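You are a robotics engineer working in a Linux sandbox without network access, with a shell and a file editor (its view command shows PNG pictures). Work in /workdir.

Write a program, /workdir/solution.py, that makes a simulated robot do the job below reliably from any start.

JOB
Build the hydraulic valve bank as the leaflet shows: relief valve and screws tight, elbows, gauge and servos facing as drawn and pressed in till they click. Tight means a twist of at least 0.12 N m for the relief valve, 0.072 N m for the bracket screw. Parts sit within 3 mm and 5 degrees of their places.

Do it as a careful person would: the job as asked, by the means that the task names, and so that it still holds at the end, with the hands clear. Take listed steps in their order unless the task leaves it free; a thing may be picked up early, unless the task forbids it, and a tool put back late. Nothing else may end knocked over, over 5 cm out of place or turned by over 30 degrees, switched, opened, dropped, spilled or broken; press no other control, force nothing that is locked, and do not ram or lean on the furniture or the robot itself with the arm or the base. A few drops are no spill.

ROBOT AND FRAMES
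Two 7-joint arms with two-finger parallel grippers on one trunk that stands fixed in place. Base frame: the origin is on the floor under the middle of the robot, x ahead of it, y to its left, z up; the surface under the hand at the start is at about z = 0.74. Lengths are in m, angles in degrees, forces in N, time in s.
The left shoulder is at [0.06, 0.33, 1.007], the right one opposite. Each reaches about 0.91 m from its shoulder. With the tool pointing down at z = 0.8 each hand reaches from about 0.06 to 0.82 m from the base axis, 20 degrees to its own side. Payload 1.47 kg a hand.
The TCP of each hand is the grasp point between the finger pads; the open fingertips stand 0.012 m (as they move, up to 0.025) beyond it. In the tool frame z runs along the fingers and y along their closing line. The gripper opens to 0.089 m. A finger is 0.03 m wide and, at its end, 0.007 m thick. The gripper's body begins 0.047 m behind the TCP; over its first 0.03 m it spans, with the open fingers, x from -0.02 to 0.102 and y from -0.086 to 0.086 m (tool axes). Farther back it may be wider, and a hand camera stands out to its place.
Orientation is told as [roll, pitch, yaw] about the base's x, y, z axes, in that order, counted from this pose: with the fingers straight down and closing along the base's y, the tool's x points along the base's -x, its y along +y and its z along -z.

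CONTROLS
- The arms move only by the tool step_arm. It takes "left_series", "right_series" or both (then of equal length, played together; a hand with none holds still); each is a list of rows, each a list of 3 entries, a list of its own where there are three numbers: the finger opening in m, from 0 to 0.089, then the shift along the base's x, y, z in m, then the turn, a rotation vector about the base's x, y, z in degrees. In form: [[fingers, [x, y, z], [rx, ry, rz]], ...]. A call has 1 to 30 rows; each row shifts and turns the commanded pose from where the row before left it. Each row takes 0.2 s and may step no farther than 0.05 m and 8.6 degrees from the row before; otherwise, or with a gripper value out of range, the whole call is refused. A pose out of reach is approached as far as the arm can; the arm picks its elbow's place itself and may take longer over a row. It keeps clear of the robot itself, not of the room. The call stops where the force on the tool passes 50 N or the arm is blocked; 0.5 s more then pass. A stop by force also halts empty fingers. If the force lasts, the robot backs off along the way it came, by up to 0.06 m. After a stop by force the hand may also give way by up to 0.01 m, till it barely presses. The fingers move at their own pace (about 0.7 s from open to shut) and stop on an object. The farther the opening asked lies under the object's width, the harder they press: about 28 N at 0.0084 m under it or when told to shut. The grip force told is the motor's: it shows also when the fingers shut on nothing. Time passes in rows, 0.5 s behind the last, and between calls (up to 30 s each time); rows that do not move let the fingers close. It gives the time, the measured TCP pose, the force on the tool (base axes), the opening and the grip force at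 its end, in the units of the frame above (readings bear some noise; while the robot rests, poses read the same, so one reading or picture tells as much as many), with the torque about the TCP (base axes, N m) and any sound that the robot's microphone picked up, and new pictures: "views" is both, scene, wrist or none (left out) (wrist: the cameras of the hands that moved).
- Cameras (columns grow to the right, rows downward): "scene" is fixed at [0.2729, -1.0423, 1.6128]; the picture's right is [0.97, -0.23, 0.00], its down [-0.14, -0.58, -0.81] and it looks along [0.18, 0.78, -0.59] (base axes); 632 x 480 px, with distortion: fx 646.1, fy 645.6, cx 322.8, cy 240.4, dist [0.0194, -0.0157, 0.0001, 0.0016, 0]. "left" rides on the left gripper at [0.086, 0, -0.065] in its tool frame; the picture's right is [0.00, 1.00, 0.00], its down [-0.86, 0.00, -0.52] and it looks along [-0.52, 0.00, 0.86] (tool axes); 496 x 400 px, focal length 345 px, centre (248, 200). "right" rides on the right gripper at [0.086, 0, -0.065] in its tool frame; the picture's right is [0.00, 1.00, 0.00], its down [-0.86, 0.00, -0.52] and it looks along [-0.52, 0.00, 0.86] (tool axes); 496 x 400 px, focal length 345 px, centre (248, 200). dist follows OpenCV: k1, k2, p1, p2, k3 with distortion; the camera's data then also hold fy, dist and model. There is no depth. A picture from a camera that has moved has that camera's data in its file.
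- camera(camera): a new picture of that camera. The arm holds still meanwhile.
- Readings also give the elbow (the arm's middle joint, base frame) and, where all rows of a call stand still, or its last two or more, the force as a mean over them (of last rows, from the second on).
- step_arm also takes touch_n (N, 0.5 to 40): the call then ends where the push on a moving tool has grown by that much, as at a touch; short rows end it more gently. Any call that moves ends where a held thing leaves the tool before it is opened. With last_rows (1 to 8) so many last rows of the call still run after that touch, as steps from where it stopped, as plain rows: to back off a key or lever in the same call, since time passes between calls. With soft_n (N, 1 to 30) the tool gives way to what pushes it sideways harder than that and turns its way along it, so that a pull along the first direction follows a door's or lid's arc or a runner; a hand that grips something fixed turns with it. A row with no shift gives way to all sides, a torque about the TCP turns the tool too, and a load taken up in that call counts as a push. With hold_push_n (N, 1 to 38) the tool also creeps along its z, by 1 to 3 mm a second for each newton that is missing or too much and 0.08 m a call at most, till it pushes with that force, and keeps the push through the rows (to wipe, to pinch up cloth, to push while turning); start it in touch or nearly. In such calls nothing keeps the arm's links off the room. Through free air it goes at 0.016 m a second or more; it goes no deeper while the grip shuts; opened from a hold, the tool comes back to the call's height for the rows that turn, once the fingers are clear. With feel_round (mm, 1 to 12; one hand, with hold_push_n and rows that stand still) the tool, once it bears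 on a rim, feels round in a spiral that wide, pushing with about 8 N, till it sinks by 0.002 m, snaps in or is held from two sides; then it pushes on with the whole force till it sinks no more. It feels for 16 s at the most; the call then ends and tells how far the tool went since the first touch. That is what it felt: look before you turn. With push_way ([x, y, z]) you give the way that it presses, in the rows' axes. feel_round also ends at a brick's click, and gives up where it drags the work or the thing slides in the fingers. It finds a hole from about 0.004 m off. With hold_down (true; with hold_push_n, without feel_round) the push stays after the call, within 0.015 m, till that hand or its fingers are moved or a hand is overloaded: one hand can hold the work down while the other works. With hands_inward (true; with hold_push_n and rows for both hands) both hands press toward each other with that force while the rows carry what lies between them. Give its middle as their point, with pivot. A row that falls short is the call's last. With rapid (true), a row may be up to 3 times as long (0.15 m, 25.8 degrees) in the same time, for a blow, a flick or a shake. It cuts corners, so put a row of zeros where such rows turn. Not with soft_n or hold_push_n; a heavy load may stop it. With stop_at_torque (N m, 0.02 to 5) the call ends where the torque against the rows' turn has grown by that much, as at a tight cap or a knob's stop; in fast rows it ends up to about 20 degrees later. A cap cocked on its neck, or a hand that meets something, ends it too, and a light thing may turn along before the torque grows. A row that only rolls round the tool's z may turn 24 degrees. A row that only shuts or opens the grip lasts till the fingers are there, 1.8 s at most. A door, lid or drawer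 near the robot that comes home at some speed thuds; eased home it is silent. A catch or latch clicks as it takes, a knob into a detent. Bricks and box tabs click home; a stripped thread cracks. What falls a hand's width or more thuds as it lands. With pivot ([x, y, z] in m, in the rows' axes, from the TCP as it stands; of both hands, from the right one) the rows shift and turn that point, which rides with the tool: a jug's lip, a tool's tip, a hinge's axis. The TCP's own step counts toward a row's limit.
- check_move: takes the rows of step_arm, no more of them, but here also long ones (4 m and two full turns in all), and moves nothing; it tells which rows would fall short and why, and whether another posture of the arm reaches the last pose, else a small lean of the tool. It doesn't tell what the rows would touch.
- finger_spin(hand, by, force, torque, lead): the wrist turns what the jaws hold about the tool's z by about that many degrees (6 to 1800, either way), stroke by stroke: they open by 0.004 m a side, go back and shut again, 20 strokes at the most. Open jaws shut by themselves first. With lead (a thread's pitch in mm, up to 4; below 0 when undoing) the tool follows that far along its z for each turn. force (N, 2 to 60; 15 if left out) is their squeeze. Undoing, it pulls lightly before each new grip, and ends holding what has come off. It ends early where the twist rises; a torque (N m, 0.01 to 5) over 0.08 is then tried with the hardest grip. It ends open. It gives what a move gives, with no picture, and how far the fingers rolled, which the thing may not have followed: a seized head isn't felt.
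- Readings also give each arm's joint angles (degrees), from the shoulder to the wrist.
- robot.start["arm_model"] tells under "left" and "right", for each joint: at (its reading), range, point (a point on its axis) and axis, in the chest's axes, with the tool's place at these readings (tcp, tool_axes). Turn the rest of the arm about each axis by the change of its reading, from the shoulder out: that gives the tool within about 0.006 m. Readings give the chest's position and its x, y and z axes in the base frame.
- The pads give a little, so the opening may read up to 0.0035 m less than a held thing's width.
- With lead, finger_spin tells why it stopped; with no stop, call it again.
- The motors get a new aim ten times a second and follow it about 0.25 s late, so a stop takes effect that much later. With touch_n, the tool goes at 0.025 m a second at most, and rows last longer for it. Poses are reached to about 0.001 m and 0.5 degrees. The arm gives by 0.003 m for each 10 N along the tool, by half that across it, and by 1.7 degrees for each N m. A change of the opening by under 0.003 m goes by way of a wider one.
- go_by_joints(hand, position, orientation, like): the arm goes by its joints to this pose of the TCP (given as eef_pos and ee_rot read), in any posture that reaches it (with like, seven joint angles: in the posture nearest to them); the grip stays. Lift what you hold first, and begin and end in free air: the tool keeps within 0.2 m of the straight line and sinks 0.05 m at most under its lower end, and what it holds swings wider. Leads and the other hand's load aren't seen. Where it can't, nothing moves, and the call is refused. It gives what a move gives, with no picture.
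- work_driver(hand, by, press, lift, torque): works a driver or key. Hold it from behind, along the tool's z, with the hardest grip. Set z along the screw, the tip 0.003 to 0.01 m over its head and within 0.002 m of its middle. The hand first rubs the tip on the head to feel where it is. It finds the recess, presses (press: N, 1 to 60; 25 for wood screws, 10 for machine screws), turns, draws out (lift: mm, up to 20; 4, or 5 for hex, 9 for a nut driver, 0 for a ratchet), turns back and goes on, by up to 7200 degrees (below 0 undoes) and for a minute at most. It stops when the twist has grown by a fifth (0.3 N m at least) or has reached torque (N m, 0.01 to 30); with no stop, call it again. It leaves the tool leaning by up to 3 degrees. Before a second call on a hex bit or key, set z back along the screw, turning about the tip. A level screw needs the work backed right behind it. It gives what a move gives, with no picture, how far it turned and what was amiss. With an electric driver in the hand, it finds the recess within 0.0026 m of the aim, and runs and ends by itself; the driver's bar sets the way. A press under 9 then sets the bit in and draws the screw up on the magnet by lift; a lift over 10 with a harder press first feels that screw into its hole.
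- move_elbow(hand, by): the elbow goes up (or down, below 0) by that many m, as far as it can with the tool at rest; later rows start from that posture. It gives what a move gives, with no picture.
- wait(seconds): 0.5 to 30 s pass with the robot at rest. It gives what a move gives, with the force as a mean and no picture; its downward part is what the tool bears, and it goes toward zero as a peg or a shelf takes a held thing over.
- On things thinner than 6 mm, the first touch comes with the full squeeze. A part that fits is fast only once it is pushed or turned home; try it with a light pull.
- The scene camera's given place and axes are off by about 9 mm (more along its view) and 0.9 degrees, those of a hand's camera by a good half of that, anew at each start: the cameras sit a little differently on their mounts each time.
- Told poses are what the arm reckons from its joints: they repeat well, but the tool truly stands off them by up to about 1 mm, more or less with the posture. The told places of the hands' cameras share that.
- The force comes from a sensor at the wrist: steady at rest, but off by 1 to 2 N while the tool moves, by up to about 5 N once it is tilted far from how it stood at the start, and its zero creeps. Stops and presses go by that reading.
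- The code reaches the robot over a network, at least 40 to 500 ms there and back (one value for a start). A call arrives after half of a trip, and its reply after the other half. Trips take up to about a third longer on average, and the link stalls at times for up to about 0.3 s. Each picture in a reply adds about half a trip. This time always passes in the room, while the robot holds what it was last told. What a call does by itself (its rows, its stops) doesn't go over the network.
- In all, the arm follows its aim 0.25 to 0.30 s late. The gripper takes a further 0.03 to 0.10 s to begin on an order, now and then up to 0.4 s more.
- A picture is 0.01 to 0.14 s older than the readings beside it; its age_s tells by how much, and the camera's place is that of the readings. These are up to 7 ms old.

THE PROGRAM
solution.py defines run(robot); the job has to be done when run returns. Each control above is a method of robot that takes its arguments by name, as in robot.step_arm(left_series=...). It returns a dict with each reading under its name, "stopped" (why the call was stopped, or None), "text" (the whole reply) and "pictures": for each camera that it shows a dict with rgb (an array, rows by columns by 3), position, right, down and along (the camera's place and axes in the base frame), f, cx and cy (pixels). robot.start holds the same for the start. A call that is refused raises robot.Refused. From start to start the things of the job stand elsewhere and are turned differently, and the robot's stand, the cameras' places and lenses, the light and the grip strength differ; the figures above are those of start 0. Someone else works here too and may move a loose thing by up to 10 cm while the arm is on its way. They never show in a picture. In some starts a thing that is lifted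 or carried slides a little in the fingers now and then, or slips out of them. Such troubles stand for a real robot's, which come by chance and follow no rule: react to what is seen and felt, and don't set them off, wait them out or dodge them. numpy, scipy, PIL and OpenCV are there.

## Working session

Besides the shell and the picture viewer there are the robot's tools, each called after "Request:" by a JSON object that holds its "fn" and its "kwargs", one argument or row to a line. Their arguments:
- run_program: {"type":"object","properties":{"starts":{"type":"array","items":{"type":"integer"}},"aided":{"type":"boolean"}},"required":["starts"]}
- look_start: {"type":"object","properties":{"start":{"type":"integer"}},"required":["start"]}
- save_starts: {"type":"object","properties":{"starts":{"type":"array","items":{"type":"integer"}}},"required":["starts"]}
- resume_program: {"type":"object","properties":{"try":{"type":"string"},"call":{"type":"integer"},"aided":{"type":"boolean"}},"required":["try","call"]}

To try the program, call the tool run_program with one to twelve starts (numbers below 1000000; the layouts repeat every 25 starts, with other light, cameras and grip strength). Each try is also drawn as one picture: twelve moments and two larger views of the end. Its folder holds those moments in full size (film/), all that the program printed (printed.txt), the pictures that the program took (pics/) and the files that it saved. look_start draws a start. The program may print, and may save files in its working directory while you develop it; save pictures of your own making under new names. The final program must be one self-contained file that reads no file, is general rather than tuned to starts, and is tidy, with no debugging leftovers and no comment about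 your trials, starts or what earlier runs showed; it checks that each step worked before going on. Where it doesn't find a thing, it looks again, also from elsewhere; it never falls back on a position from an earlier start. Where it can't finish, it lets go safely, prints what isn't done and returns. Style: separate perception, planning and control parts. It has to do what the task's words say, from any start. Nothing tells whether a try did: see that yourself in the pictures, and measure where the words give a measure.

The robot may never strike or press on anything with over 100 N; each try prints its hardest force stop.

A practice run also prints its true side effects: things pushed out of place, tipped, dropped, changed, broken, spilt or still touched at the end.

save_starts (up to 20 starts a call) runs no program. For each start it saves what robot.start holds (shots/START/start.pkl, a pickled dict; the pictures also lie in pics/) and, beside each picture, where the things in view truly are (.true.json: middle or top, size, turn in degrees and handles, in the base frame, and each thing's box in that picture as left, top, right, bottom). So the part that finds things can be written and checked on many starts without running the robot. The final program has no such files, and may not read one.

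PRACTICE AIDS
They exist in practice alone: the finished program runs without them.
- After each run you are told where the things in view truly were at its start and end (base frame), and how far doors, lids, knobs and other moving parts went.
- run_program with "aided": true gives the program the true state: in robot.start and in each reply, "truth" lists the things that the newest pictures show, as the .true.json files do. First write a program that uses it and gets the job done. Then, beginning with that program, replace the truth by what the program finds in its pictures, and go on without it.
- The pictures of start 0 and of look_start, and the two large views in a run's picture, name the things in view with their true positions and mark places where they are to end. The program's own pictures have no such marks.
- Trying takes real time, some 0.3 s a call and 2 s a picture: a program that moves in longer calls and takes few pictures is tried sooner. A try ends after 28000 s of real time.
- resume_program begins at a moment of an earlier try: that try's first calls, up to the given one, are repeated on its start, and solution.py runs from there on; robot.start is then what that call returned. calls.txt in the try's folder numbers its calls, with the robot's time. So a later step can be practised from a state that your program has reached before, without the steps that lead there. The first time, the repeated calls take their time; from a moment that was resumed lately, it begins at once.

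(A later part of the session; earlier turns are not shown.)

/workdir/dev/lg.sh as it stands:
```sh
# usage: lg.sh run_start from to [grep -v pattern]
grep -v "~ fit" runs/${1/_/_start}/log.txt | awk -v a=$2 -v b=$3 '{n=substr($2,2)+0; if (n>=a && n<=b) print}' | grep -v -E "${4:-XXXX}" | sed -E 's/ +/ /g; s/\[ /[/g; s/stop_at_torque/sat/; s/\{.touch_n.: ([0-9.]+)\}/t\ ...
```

```bash
cd /workdir && W=190 bash dev/lg.sh 048_75 470 660 "travel|park|moved| off " | cut -c1-190
```

```text
 887.7 #470 . step t4 [579.4 -11.8 818.7] f [0.6 0.5 -0.1] tz-0.01 gap48.1 g28.1 j7 125.1 
 888.8 #471 . step t4 [580.6 -12.2 818.7] f [0.4 0.4 0. ] tz-0.01 gap48.1 g27.6 j7 125.8 
 890.8 #472 . step t3 [580.9 -11.4 812.1] f [0.6 0.7 1.2] tz0.0 gap48.1 g28.0 j7 126.5 
 893.6 #474 check servo plate
 893.6 #475 ~ follow 157 (v475) valve block m0.84 [534.1 -7.7 761.3] yaw-95.2 up[0 0 100] e[-0.5 -0.3] tyaw-95.0
 893.6 #475 ~ seated 158 (v475) servo plate m0.98 [580.1 -11.9 794.4] yaw-95.5 up[0 0 100] e[0.1 0.1 2.4] tyaw-95.0 tilt0
 893.6 #475 = find_placed 0.2582 
 893.6 #475 fill bracket screw 1
 893.6 #475 examine bracket screw m0.73 [750.7 42.9 744. ] yaw179.8 up[0 0 -100] e[191.7 359.9 -0. ] tyaw-111.0 tilt0
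 903.0 #481 = search (bracket screw m0.66 [750.5 44.1 752.1] yaw0.2 up[0 0 100] e[0.5 0.1 0.1] tyaw-25.0 tilt0) 
 903.0 #481 fetch bracket screw m0.66 [750.5 44.1 752.1] yaw0.2 up[0 0 100] e[0.5 0.1 0.1] tyaw-25.0 tilt0 bracket screw 1
 903.0 #481 = grasp (right [753.6 45.9 776.5] tilt20 q[28 68 0 48 1 43 -2], hold w9 slant20 [-11.7 0. 21.7]) [4s]
 911.0 #484 ~ follow 160 (v484) bracket screw m0.50 [749.6 43.5 752.1] yaw0.2 up[0 0 100] e[-0.4 -0.5 0.1] tyaw-25.0 tilt0
 914.8 #485 . step t6 [753.5 45.2 791.1] f [0. 0.7 0.6] tz-0.05 gap16.0 g0.1 j7 -2.0 
 917.2 #486 . step t4 [752.9 45.3 776.3] f [0.2 0.3 0.5] tz-0.02 gap16.0 g0.0 j7 -2.0 
 918.4 #487 = squaring 0 
 920.2 #489 ~ follow 161 (v489) bracket screw m0.81 [748.9 43.2 795. ] yaw0.3 up[0 0 100] e[-1.1 -0.8 -2. ] tyaw-25.0 tilt0
 920.2 #489 HELD SLID [0 0 100] e[-1.1 -0.8 -2. ] tyaw-25.0 tilt0
 920.2 #489 = seating (105, 0.005) 
 920.2 #489 insert bracket screw 1 105 0.005
 923.0 #491 ~ follow 162 (v491) bracket screw m0.82 [589.4 53.3 843.7] yaw9.8 up[-1 0 100] e[30.3 370.3 91.7] tyaw-111.0 tilt0
 923.0 #491 HELD kept [-1 0 100] e[30.9 370.8 93.9] tyaw-111.0 tilt0
 923.0 #491 ~ follow 163 (v491) valve block m0.88 [535. -8. 762.4] yaw-95.1 up[0 -1 100] e[0.3 -0.5] tyaw-95.0
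 926.1 #492 . step t4 [594.2 57.7 846. ] f [0.4 0.1 0.5] tz0.0 gap8.8 g28.0 j7 -4.6 
 926.1 #493 ~ follow 164 (v493) bracket screw m0.81 [591. 54.8 817.4] yaw9.8 up[0 -1 100] e[-1. -1.3 -4.6] tyaw-15.0 tilt1
 926.1 #493 HELD kept [0 0 100] e[-0.7 -1.1 -2.8] tyaw-15.0 tilt1
 926.1 #493 ~ follow 165 (v493) valve block m0.84 [534.7 -7.5 761.3] yaw-95.2 up[0 -1 100] e[0.1 -0.1] tyaw-95.0
 928.2 #494 . step t4 [593. 57.8 839.9] f [0.3 0.4 0.6] tz-0.02 gap8.8 g27.9 j7 -4.9 
 928.2 #495 ~ follow 166 (v495) bracket screw m0.85 [589.3 54.5 809.9] yaw9.8 up[1 0 100] e[-1.7 -1.5 -6.1] tyaw-15.0 tilt1
 928.2 #495 HELD kept [1 1 100] e[-0.9 -0.7 -2.9] tyaw-15.0 tilt1
 928.2 #495 ~ follow 167 (v495) valve block m0.83 [534. -7.6 760.9] yaw-95.2 up[0 -1 100] e[-0.6 -0.2] tyaw-95.0
 930.1 #496 . step t4 [593.5 56.6 838.2] f [0.2 0.5 0.5] tz-0.03 gap8.8 g27.6 j7 -4.7 
 931.1 #497 . step t4 [593.9 57.8 838.6] f [0.5 0.3 0.4] tz-0.02 gap8.8 g28.3 j7 -4.9 
 933.7 #498 . step t3 [593.5 57.7 831. ] f [0.2 0.3 1.4] tz-0.01 gap8.8 g27.7 j7 -5.0 stopped in row 8: TOUCH
 936.5 #500 check bracket screw 1
 936.5 #501 ~ follow 168 (v501) valve block m0.91 [534.7 -7.7 761. ] yaw-94.9 up[0 -1 100] e[0.1 -0.1] tyaw-95.0
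 936.5 #501 ~ seated 169 (v501) bracket screw m0.66 [590.4 54.7 806.6] yaw-94.8 up[0 0 100] e[1.4 2.7 1.6] tyaw-16.0 tilt38
 936.5 #501 = find_placed -0.09605 
 936.5 #501 fasten bracket screw 1 -200
 936.5 #501 = last_grip (right [590.4 54.7 824.6] tilt0 q[36 45 0 75 0 60 -124], hold w9 slant0 [0. -0. 27.3], -200) 
 941.1 #503 ~ follow 170 (v503) valve block m0.91 [534.3 -7.7 761.1] yaw-95.2 up[1 -1 100] e[-0.4 -0.3] tyaw-95.0
 941.1 #503 ~ seated 171 (v503) bracket screw m0.49 [590.5 53.4 797.3] yaw-93.7 up[0 0 100] e[31.5 370.4 45.3] tyaw-111.0 tilt0
 941.1 #503 = find_placed -1.528 
 944.2 #504 . step t6 [590.5 53. 839.5] f [0.1 0.5 0.7] tz-0.02 gap16.0 g0.1 j7 -124.4 
 946.6 #505 . step t4 [590.8 52.9 830.6] f [-0.2 0. 1.6] tz-0.02 gap16.0 g0.1 j7 -124.3 stopped in row 8: TOUCH
 948.2 #506 PRINT bracket screw 1: the fingers met something on their way down
 948.2 #506 check bracket screw 1
 948.2 #507 ~ follow 172 (v507) valve block m0.91 [534.7 -7.7 760.9] yaw-95.2 up[1 -1 100] e[0. -0.3] tyaw-95.0
 948.2 #507 ~ seated 173 (v507) bracket screw m0.35 [590.7 54.2 799.8] yaw-94.3 up[0 0 100] e[31.7 371.2 47.8] tyaw-111.0 tilt0
 948.2 #507 = find_placed None 
 954.0 #510 ~ follow 174 (v507, v510) valve block m0.90 [534.5 -7.5 761.4] yaw-95.1 up[0 -1 100] e[-0.1 -0.1] tyaw-95.0
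 954.0 #510 ~ seated 175 (v507, v510) bracket screw m0.39 [590.5 53.4 797.7] yaw-94.0 up[0 0 100] e[31.5 370.4 45.7] tyaw-111.0 tilt0
 954.0 #510 = find_placed -1.118 
 954.0 #510 fasten bracket screw 1 -200
 954.0 #510 = last_grip (right [590.5 53.4 824.9] tilt0 q[36 45 0 76 0 60 -80], hold w9 slant0 [0. -0. 27.3], -200) 
 959.6 #513 ~ follow 176 (v513) valve block m0.92 [534.2 -8. 760.4] yaw-95.1 up[0 -1 100] e[-0.5 -0.5] tyaw-95.0
 959.6 #513 ~ seated 177 (v513) bracket screw m0.42 [590.1 54.3 805.3] yaw-96.0 up[0 0 100] e[31.1 371.3 53.3] tyaw-111.0 tilt0
 959.6 #513 = find_placed 0.9321 
 962.7 #514 . step t6 [590.3 54.2 840.2] f [0.1 0.2 0.7] tz-0.01 gap16.0 g0.0 j7 -79.2 
 965.0 #515 . step t4 [590.3 54.2 831.3] f [-0.1 0.2 0.9] tz-0.02 gap16.0 g0.6 j7 -79.0 stopped in row 8: TOUCH
 966.6 #516 PRINT bracket screw 1: the fingers met something on their way down
 966.6 #516 check bracket screw 1
 966.6 #517 ~ follow 178 (v517) valve block m0.93 [534.2 -8. 760.3] yaw-95.2 up[0 -1 100] e[-0.5 -0.5] tyaw-95.0
 966.6 #517 ~ seated 179 (v517) bracket screw m0.49 [590.3 54.3 805. ] yaw-95.4 up[0 0 100] e[31.3 371.3 53. ] tyaw-111.0 tilt0
 966.6 #517 = find_placed 0.2148 
 966.6 #517 fasten bracket screw 1 -200
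 966.6 #517 = last_grip (left [590.3 54.3 823.7] tilt0 q[26 33 1 95 -1 52 143], hold w9 slant0 [-0. 0. 27.3], -200) 
 984.0 #525 ~ follow 180 (v525) valve block m0.92 [534.2 -8.9 760.5] yaw-95.0 up[1 -1 100] e[-0.4 -1.4] tyaw-95.0
 984.0 #525 ~ seated 181 (v525) bracket screw m0.50 [589.6 53.4 805.1] yaw-94.7 up[0 0 100] e[30.6 370.4 53.1] tyaw-111.0 tilt0
 984.0 #525 = find_placed -0.3304 
 987.2 #526 . step t6 [590.3 53.8 839.9] f [0.3 -0.4 0.1] tz0.01 gap15.5 g0.1 j7 142.2 
 990.5 #527 . step t4 [589.3 53.7 823.7] f [0.4 -0.7 0.4] tz0.01 gap15.5 g0.0 j7 142.3 
 991.9 #528 . step t3 [589.2 53.1 823.8] f [0.1 -0.8 0.5] tz0.02 gap15.5 g0.1 j7 142.4 stopped in row 3: TOUCH
 992.9 #530 STROKE __init__ 0.009 -200.0 None None
 998.5 #533 . step t3 [589.6 52.5 834.1] f [0. -0.5 0.7] tz0.02 gap0.0 g22.5 j7 142.3 stopped in row 10: TOUCH
1002.3 #536 PRINT bracket screw 1: the screw has not found its hole
1002.3 #536 examine bracket screw m0.00 [589.6 53.4 805.1] yaw-94.7 up[0 0 100] e[30.6 370.4 53.1] tyaw-111.0 tilt0
1008.4 #541 = search () 
1008.4 #541 look_for bracket screw
1015.1 #545 = search (bracket screw m0.48 [527.8 -134.5 765.8] yaw74.1 up[98 0 17] e[-30.2 186.3 17.1] tyaw-111.0 tilt0) 
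1015.1 #545 examine bracket screw m0.48 [527.8 -134.5 765.8] yaw74.1 up[98 0 17] e[-30.2 186.3 17.1] tyaw-111.0 tilt0
1024.3 #551 = search () 
1024.3 #551 look_for bracket screw
1033.2 #555 = search () [5s]
1033.2 #555 examine bracket screw m0.58 [560.5 -316.5 752. ] yaw-4.4 up[0 0 100] e[1.5 0.5 -0. ] tyaw-111.0 tilt0
1049.1 #562 = search (bracket screw m0.71 [558.8 -317.1 752. ] yaw0.8 up[0 0 100] e[-0.2 -0.1 -0. ] tyaw-111.0 tilt0) 
1049.1 #562 fetch bracket screw m0.71 [558.8 -317.1 752. ] yaw0.8 up[0 0 100] e[-0.2 -0.1 -0. ] tyaw-111.0 tilt0 bracket screw 1
1049.1 #562 = grasp (right [558.8 -317.1 773.3] tilt0 q[1 23 0 122 0 35 121], hold w9 slant0 [-0. -0. 21.3]) [9s]
1063.5 #567 ~ follow 185 (v567) bracket screw m0.74 [558.7 -316.9 751.9] yaw0.8 up[0 0 100] e[-0.3 0.1 -0.1] tyaw-111.0 tilt0
1067.2 #568 . step t6 [558.5 -317. 789.6] f [0.1 0.8 0.6] tz-0.02 gap16.0 g0.2 j7 120.5 
1069.8 #569 . step t4 [558.8 -316.9 773.5] f [0.2 0.4 0.5] tz-0.02 gap16.0 g0.1 j7 120.5 
1071.0 #570 = squaring 0 
1072.8 #572 ~ follow 186 (v572) bracket screw m0.82 [558.5 -317.5 796.8] yaw0.7 up[0 0 100] e[-0.5 -0.5 -0.2] tyaw-110.0 tilt0
1072.8 #572 HELD kept [0 0 100] e[-0.2 -0.7 -0.4] tyaw-110.0 tilt0
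1072.8 #572 = seating (-30, 0.005) 
1072.8 #572 insert bracket screw 1 -30 0.005
1082.7 #576 ~ follow 187 (v576) bracket screw m0.82 [589.8 53.2 842.6] yaw-125.0 up[0 0 100] e[-0.2 0.2 -0.4] tyaw124.0 tilt0
1082.7 #576 HELD kept [0 0 100] e[0. 0.3 0.1] tyaw124.0 tilt0
1082.7 #576 ~ follow 188 (v576) valve block m0.92 [534.6 -7.4 761.1] yaw-95.1 up[0 -1 100] e[-0. 0.] tyaw-95.0
1085.8 #577 . step t4 [590.2 55. 842.1] f [0.4 0.2 0.6] tz-0.02 gap8.8 g28.0 j7 -79.0 
1085.8 #578 ~ follow 189 (v578) bracket screw m0.82 [590. 55.2 820. ] yaw-125.0 up[0 0 100] e[0. 1.2 -1. ] tyaw124.0 tilt0
1085.8 #578 HELD kept [0 0 100] e[0.1 1.3 -0.5] tyaw124.0 tilt0
1085.8 #578 ~ follow 190 (v578) valve block m0.90 [534.4 -7.4 761.1] yaw-95.2 up[0 -1 100] e[-0.2 0.1] tyaw-95.0
1087.9 #579 . step t4 [590.4 54.2 835.2] f [0. 0.6 1.2] tz-0.02 gap8.8 g28.3 j7 -78.4 
1087.9 #580 ~ follow 191 (v580) bracket screw m0.81 [590.2 54.2 813. ] yaw-125.5 up[0 0 100] e[0.2 0.2 -1. ] tyaw124.0 tilt0
1087.9 #580 HELD kept [0 0 100] e[0.3 0.3 -0.4] tyaw124.0 tilt0
1087.9 #580 ~ follow 192 (v580) valve block m0.88 [534.4 -7.8 761.1] yaw-95.2 up[0 0 100] e[-0.2 -0.4] tyaw-95.0
1089.9 #581 . step t4 [590.7 54.5 835. ] f [-0.2 0.8 3.2] tz-0.03 gap8.8 g28.0 j7 -78.8 
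1090.9 #582 . step t4 [590.8 54.5 834.9] f [-0.1 0.8 3.2] tz-0.03 gap8.8 g27.8 j7 -78.8 
1092.5 #583 . step t3 [591.4 54.2 834.9] f [0. 0.4 1.8] tz-0.02 gap8.8 g27.8 j7 -78.8 stopped in row 4: TOUCH
1094.0 #584 . step t3 [590.9 54.2 835. ] f [0.5 0.8 1.2] tz-0.03 gap8.8 g27.7 j7 -78.8 stopped in row 4: TOUCH
1095.1 #585 . step t4 [591.1 54.1 836.9] f [0.2 0.6 0.5] tz-0.03 gap8.8 g28.1 j7 -78.3 
1096.7 #586 . step t3 [591.3 54.6 834.9] f [0.1 0.5 1.2] tz-0.03 gap8.8 g27.5 j7 -78.3 stopped in row 4: TOUCH
1098.2 #587 . step t3 [591.8 54.5 834.9] f [0.1 0.6 1.3] tz-0.03 gap8.8 g27.9 j7 -78.3 stopped in row 4: TOUCH
1099.2 #588 . step t4 [588.7 54.9 837.2] f [0.2 0.3 0.6] tz-0.02 gap8.8 g28.4 j7 -78.5 
1101.0 #589 . step t3 [588.8 55.3 834.9] f [0.1 0.7 1.1] tz-0.02 gap8.8 g27.6 j7 -78.5 stopped in row 5: TOUCH
1102.4 #590 . step t3 [589.2 55.2 834.9] f [0. 0.8 1.3] tz-0.02 gap8.8 g28.1 j7 -78.5 stopped in row 4: TOUCH
1103.4 #591 . step t4 [589.9 52.5 837.1] f [0.5 0.4 0.6] tz-0.02 gap8.8 g27.8 j7 -78.7 
1105.1 #592 . step t3 [590.2 53.6 835.5] f [0.3 0.6 1.3] tz-0.02 gap8.8 g28.2 j7 -78.7 stopped in row 4: TOUCH
1106.5 #593 . step t3 [589.6 52.3 835.7] f [0.5 0.8 1. ] tz-0.03 gap8.8 g27.8 j7 -78.7 stopped in row 3: TOUCH
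1107.7 #594 PRINT bracket screw 1: the bracket screw 1 did not go in
1107.7 #594 = seating (-165, 0.005) 
1107.7 #594 insert bracket screw 1 -165 0.005
1111.5 #596 ~ follow 193 (v596) bracket screw m0.91 [589.8 54.1 844.7] yaw99.9 up[0 0 100] e[0.8 0.1 -0.3] tyaw-11.0 tilt0
1111.5 #596 HELD kept [0 0 100] e[0.9 0.2 -0.2] tyaw-11.0 tilt0
1111.5 #596 ~ follow 194 (v596) valve block m0.88 [533.7 -7.7 761.2] yaw-95.2 up[0 -1 100] e[-0.9 -0.3] tyaw-95.0
1114.6 #597 . step t4 [590.1 54.4 840.9] f [0. 0.5 0.3] tz-0.02 gap8.8 g27.6 j7 55.7 
1114.6 #598 ~ follow 195 (v598) bracket screw m0.83 [589.4 54.5 819.2] yaw100.0 up[0 1 100] e[0.4 -0.5 0.2] tyaw-11.0 tilt0
1114.6 #598 HELD kept [0 0 100] e[1.2 -0.6 0.3] tyaw-11.0 tilt0
1114.6 #598 ~ follow 196 (v598) valve block m0.89 [533.8 -7.3 761.1] yaw-95.4 up[-1 -1 100] e[-0.9 -0. ] tyaw-95.0
1116.9 #599 . step t4 [590.2 53.7 835.5] f [0.3 0.3 0.3] tz-0.02 gap8.8 g27.9 j7 56.3 
1116.9 #600 ~ follow 197 (v600) bracket screw m0.82 [590.2 53.5 813.8] yaw99.5 up[-1 0 100] e[1.2 -0.6 -0.2] tyaw-11.0 tilt1
1116.9 #600 HELD kept [-1 0 100] e[1.3 -0.5 -0.1] tyaw-11.0 tilt1
1116.9 #600 ~ follow 198 (v600) valve block m0.89 [533.8 -7.4 760.8] yaw-95.3 up[0 -1 100] e[-0.8 -0.1] tyaw-95.0
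1118.8 #601 . step t4 [589.5 55.5 834.2] f [0.2 0.9 1.3] tz-0.02 gap8.8 g27.7 j7 56.5 
1119.8 #602 . step t4 [590. 55. 834.1] f [0.5 1.8 2.6] tz-0.02 gap8.8 g28.0 j7 56.1 
1121.4 #603 . step t3 [590.1 54.9 834.1] f [0.3 1.4 1.4] tz-0.02 gap8.8 g28.2 j7 56.1 stopped in row 4: TOUCH
1122.8 #604 . step t3 [590.5 55.1 834.2] f [0.3 1. 1.2] tz-0.03 gap8.8 g27.8 j7 56.0 stopped in row 3: TOUCH
1123.8 #605 . step t4 [591.1 53.6 836.3] f [0.3 0.2 0.6] tz-0.02 gap8.8 g27.8 j7 55.7 
1125.5 #606 . step t3 [591.4 54.5 834.7] f [0.3 0.9 1. ] tz-0.02 gap8.8 g27.5 j7 55.7 stopped in row 4: TOUCH
1127.0 #607 . step t3 [591.7 54.5 834.7] f [0.4 1.7 1.9] tz-0.03 gap8.8 g27.8 j7 55.7 stopped in row 4: TOUCH
1128.1 #608 . step t4 [588.8 54.7 836.2] f [0.2 0.2 0.7] tz-0.03 gap8.8 g27.8 j7 56.4 
1129.8 #609 . step t3 [588.6 55.6 833.9] f [-0.1 1.2 1.3] tz-0.03 gap8.8 g28.5 j7 56.3 stopped in row 5: TOUCH
1131.5 #610 . step t3 [588.5 54.8 832.8] f [0. 0.5 0.6] tz-0.02 gap8.8 g27.8 j7 56.4 stopped in row 5: TOUCH
1132.5 #611 . step t4 [589.6 53.6 835.1] f [0.2 0.2 0.3] tz-0.03 gap8.8 g27.9 j7 56.2 
1134.3 #612 . step t3 [588.7 54.4 832.6] f [-0.1 0.4 1.4] tz-0.03 gap8.8 g27.7 j7 56.3 stopped in row 5: TOUCH
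1135.9 #613 . step t3 [588.8 54.3 832.6] f [-0.1 0.4 1.3] tz-0.03 gap8.8 g27.9 j7 56.3 stopped in row 3: TOUCH
1136.9 #614 . step t4 [591. 54.9 834.9] f [-0.1 0.5 0.6] tz-0.03 gap8.8 g28.2 j7 55.8 
1138.9 #615 . step t3 [590.9 55.2 829.2] f [0.2 0.4 1.2] tz-0.02 gap8.8 g27.9 j7 55.8 stopped in row 6: TOUCH
1140.5 #616 . step t3 [591. 55.3 829.2] f [0.2 0.4 1.3] tz-0.02 gap8.8 g27.4 j7 55.8 stopped in row 4: TOUCH
1141.5 #617 . step t4 [588.1 54.6 832.5] f [0.3 0. 0.3] tz-0.03 gap8.8 g28.1 j7 55.9 
1142.9 #618 . step t3 [588.5 54.8 832. ] f [0.4 0.3 0.8] tz-0.02 gap8.8 g28.2 j7 55.9 stopped in row 3: TOUCH
1144.3 #619 . step t3 [588.4 55. 831.8] f [0.3 0.4 0.6] tz-0.03 gap8.8 g27.9 j7 55.9 stopped in row 3: TOUCH
1145.4 #620 . step t4 [590.3 53.5 833.7] f [0. 0.2 0.4] tz-0.02 gap8.8 g27.7 j7 56.2 
1147.2 #621 . step t3 [590.7 53. 829.3] f [0.1 0.1 1.3] tz-0.02 gap8.8 g27.7 j7 56.1 stopped in row 5: TOUCH
1148.8 #622 . step t3 [590.9 53.2 829.2] f [0.4 0.2 1.6] tz-0.02 gap8.8 g28.1 j7 56.1 stopped in row 4: TOUCH
1149.8 #623 . step t4 [592.3 53.9 832.2] f [-0.1 0.2 0.3] tz-0.02 gap8.8 g28.0 j7 56.1 
1151.7 #624 . step t3 [592. 54.4 828.9] f [0.4 0.3 1.5] tz-0.02 gap8.8 g27.6 j7 56.1 stopped in row 6: TOUCH
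1153.2 #625 . step t3 [592.1 54.4 828.9] f [0.3 0.4 1.5] tz-0.02 gap8.8 g27.4 j7 56.1 stopped in row 3: TOUCH
1154.2 #626 . step t4 [589. 57.2 833.3] f [0.2 0.2 0.5] tz-0.02 gap8.8 g28.1 j7 56.5 
1155.5 #627 . step t3 [589.4 57.1 832.1] f [0.4 0.2 0.8] tz-0.02 gap8.8 g28.1 j7 56.5 stopped in row 3: TOUCH
1157.0 #628 . step t3 [589.6 57.3 832.1] f [0.2 0.3 0.8] tz-0.02 gap8.8 g28.3 j7 56.5 stopped in row 3: TOUCH
1158.0 #629 . step t4 [587. 52.2 833.8] f [0.2 0.1 0.7] tz-0.03 gap8.8 g27.8 j7 55.8 
1159.7 #630 . step t3 [587.6 53. 832.2] f [0.4 0.5 1.4] tz-0.03 gap8.8 g27.1 j7 55.8 stopped in row 5: TOUCH
1161.3 #631 . step t3 [587.6 52.9 832.1] f [0.3 0.3 1.3] tz-0.03 gap8.8 g28.0 j7 55.8 stopped in row 4: TOUCH
1162.3 #632 . step t4 [592.1 52.9 834.2] f [0.1 0.1 0.7] tz-0.03 gap8.8 g28.1 j7 56.0 
1164.0 #633 . step t3 [592.5 53. 832.1] f [0.2 0.2 1.1] tz-0.03 gap8.8 g28.1 j7 56.0 stopped in row 5: TOUCH
1165.5 #634 . step t3 [592.4 52.9 832.1] f [0.1 0.3 1.4] tz-0.02 gap8.8 g27.8 j7 56.0 stopped in row 3: TOUCH
1166.5 #635 . step t4 [589.6 56.9 834.3] f [0. 0.1 0.6] tz-0.02 gap8.8 g27.8 j7 56.0 
1168.2 #636 . step t3 [590. 56.3 830.8] f [0.2 -0.4 0.8] tz-0.03 gap8.8 g27.9 j7 55.9 stopped in row 5: TOUCH
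1169.8 #637 . step t3 [590.1 56.2 830.6] f [0.2 0.1 0.7] tz-0.03 gap8.8 g27.9 j7 55.9 stopped in row 4: TOUCH
1170.8 #638 . step t4 [586.8 55.2 832.8] f [0.1 0.4 0.3] tz-0.03 gap8.8 g27.8 j7 56.5 
1172.4 #639 . step t3 [587.2 55.3 832.1] f [0.1 0.1 0.8] tz-0.03 gap8.8 g27.8 j7 56.5 stopped in row 4: TOUCH
1173.8 #640 . step t3 [587.4 55.5 832.1] f [0. 0.1 1. ] tz-0.03 gap8.8 g28.6 j7 56.5 stopped in row 3: TOUCH
1174.8 #641 . step t4 [590.8 51.2 833.9] f [0.2 0.3 0.5] tz-0.02 gap8.8 g27.8 j7 56.0 
1176.6 #642 . step t3 [590.7 51.8 832.2] f [0.3 0.3 1. ] tz-0.03 gap8.8 g28.3 j7 56.0 stopped in row 5: TOUCH
1178.0 #643 . step t3 [590.9 52. 832.1] f [0.1 0.3 1.1] tz-0.03 gap8.8 g28.0 j7 56.0 stopped in row 3: TOUCH
1179.0 #644 . step t4 [591.7 56.2 833.8] f [0. 0.2 0.2] tz-0.03 gap8.8 g27.7 j7 55.8 
1180.8 #645 . step t3 [592.2 56. 831.3] f [0.1 0.1 0.6] tz-0.02 gap8.8 g27.9 j7 55.8 stopped in row 5: TOUCH
1182.2 #646 . step t3 [592.3 56. 831.3] f [-0.1 0. 0.7] tz-0.03 gap8.8 g27.7 j7 55.8 stopped in row 3: TOUCH
1183.2 #647 . step t4 [586.9 56.1 833.2] f [0.4 0. 0.5] tz-0.04 gap8.8 g27.6 j7 56.5 
1184.9 #648 . step t3 [587.6 56.3 831.9] f [0.3 0.3 1. ] tz-0.03 gap8.8 g27.9 j7 56.5 stopped in row 4: TOUCH
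1186.3 #649 . step t3 [587.6 56.5 831.9] f [0.1 0.1 1. ] tz-0.03 gap8.8 g27.4 j7 56.5 stopped in row 3: TOUCH
1187.4 #650 . step t4 [588.5 52. 833.5] f [0.1 0.4 0.4] tz-0.03 gap8.8 g28.1 j7 55.6 
1189.0 #651 . step t3 [589.1 52.2 832.4] f [0.2 0.4 1.5] tz-0.02 gap8.8 g27.6 j7 55.7 stopped in row 5: TOUCH
1190.5 #652 . step t3 [589.2 52.1 832.4] f [0.1 0.5 1.9] tz-0.03 gap8.8 g27.9 j7 55.7 stopped in row 4: TOUCH
1191.8 #653 PRINT bracket screw 1: the bracket screw 1 did not go in
1191.8 #653 lay_down bracket screw 1
1191.8 #653 = laying [544. 130. 752.] up[0 0 100] [7s]
1203.5 #655 . step t4 [544. 129.8 779. ] f [0.2 0.1 0.6] tz-0.02 gap8.8 g27.9 j7 -45.5 
1205.6 #656 . step t2.5 [544. 129.9 773.5] f [0.1 0.1 1.1] tz-0.02 gap8.8 g28.1 j7 -46.2 stopped in row 6: TOUCH
1208.4 #658 examine bracket screw m0.00 [544. 130. 752.] yaw-150.0 up[0 0 100] e[-44. 81. -53.] tyaw-15.0 tilt69
```

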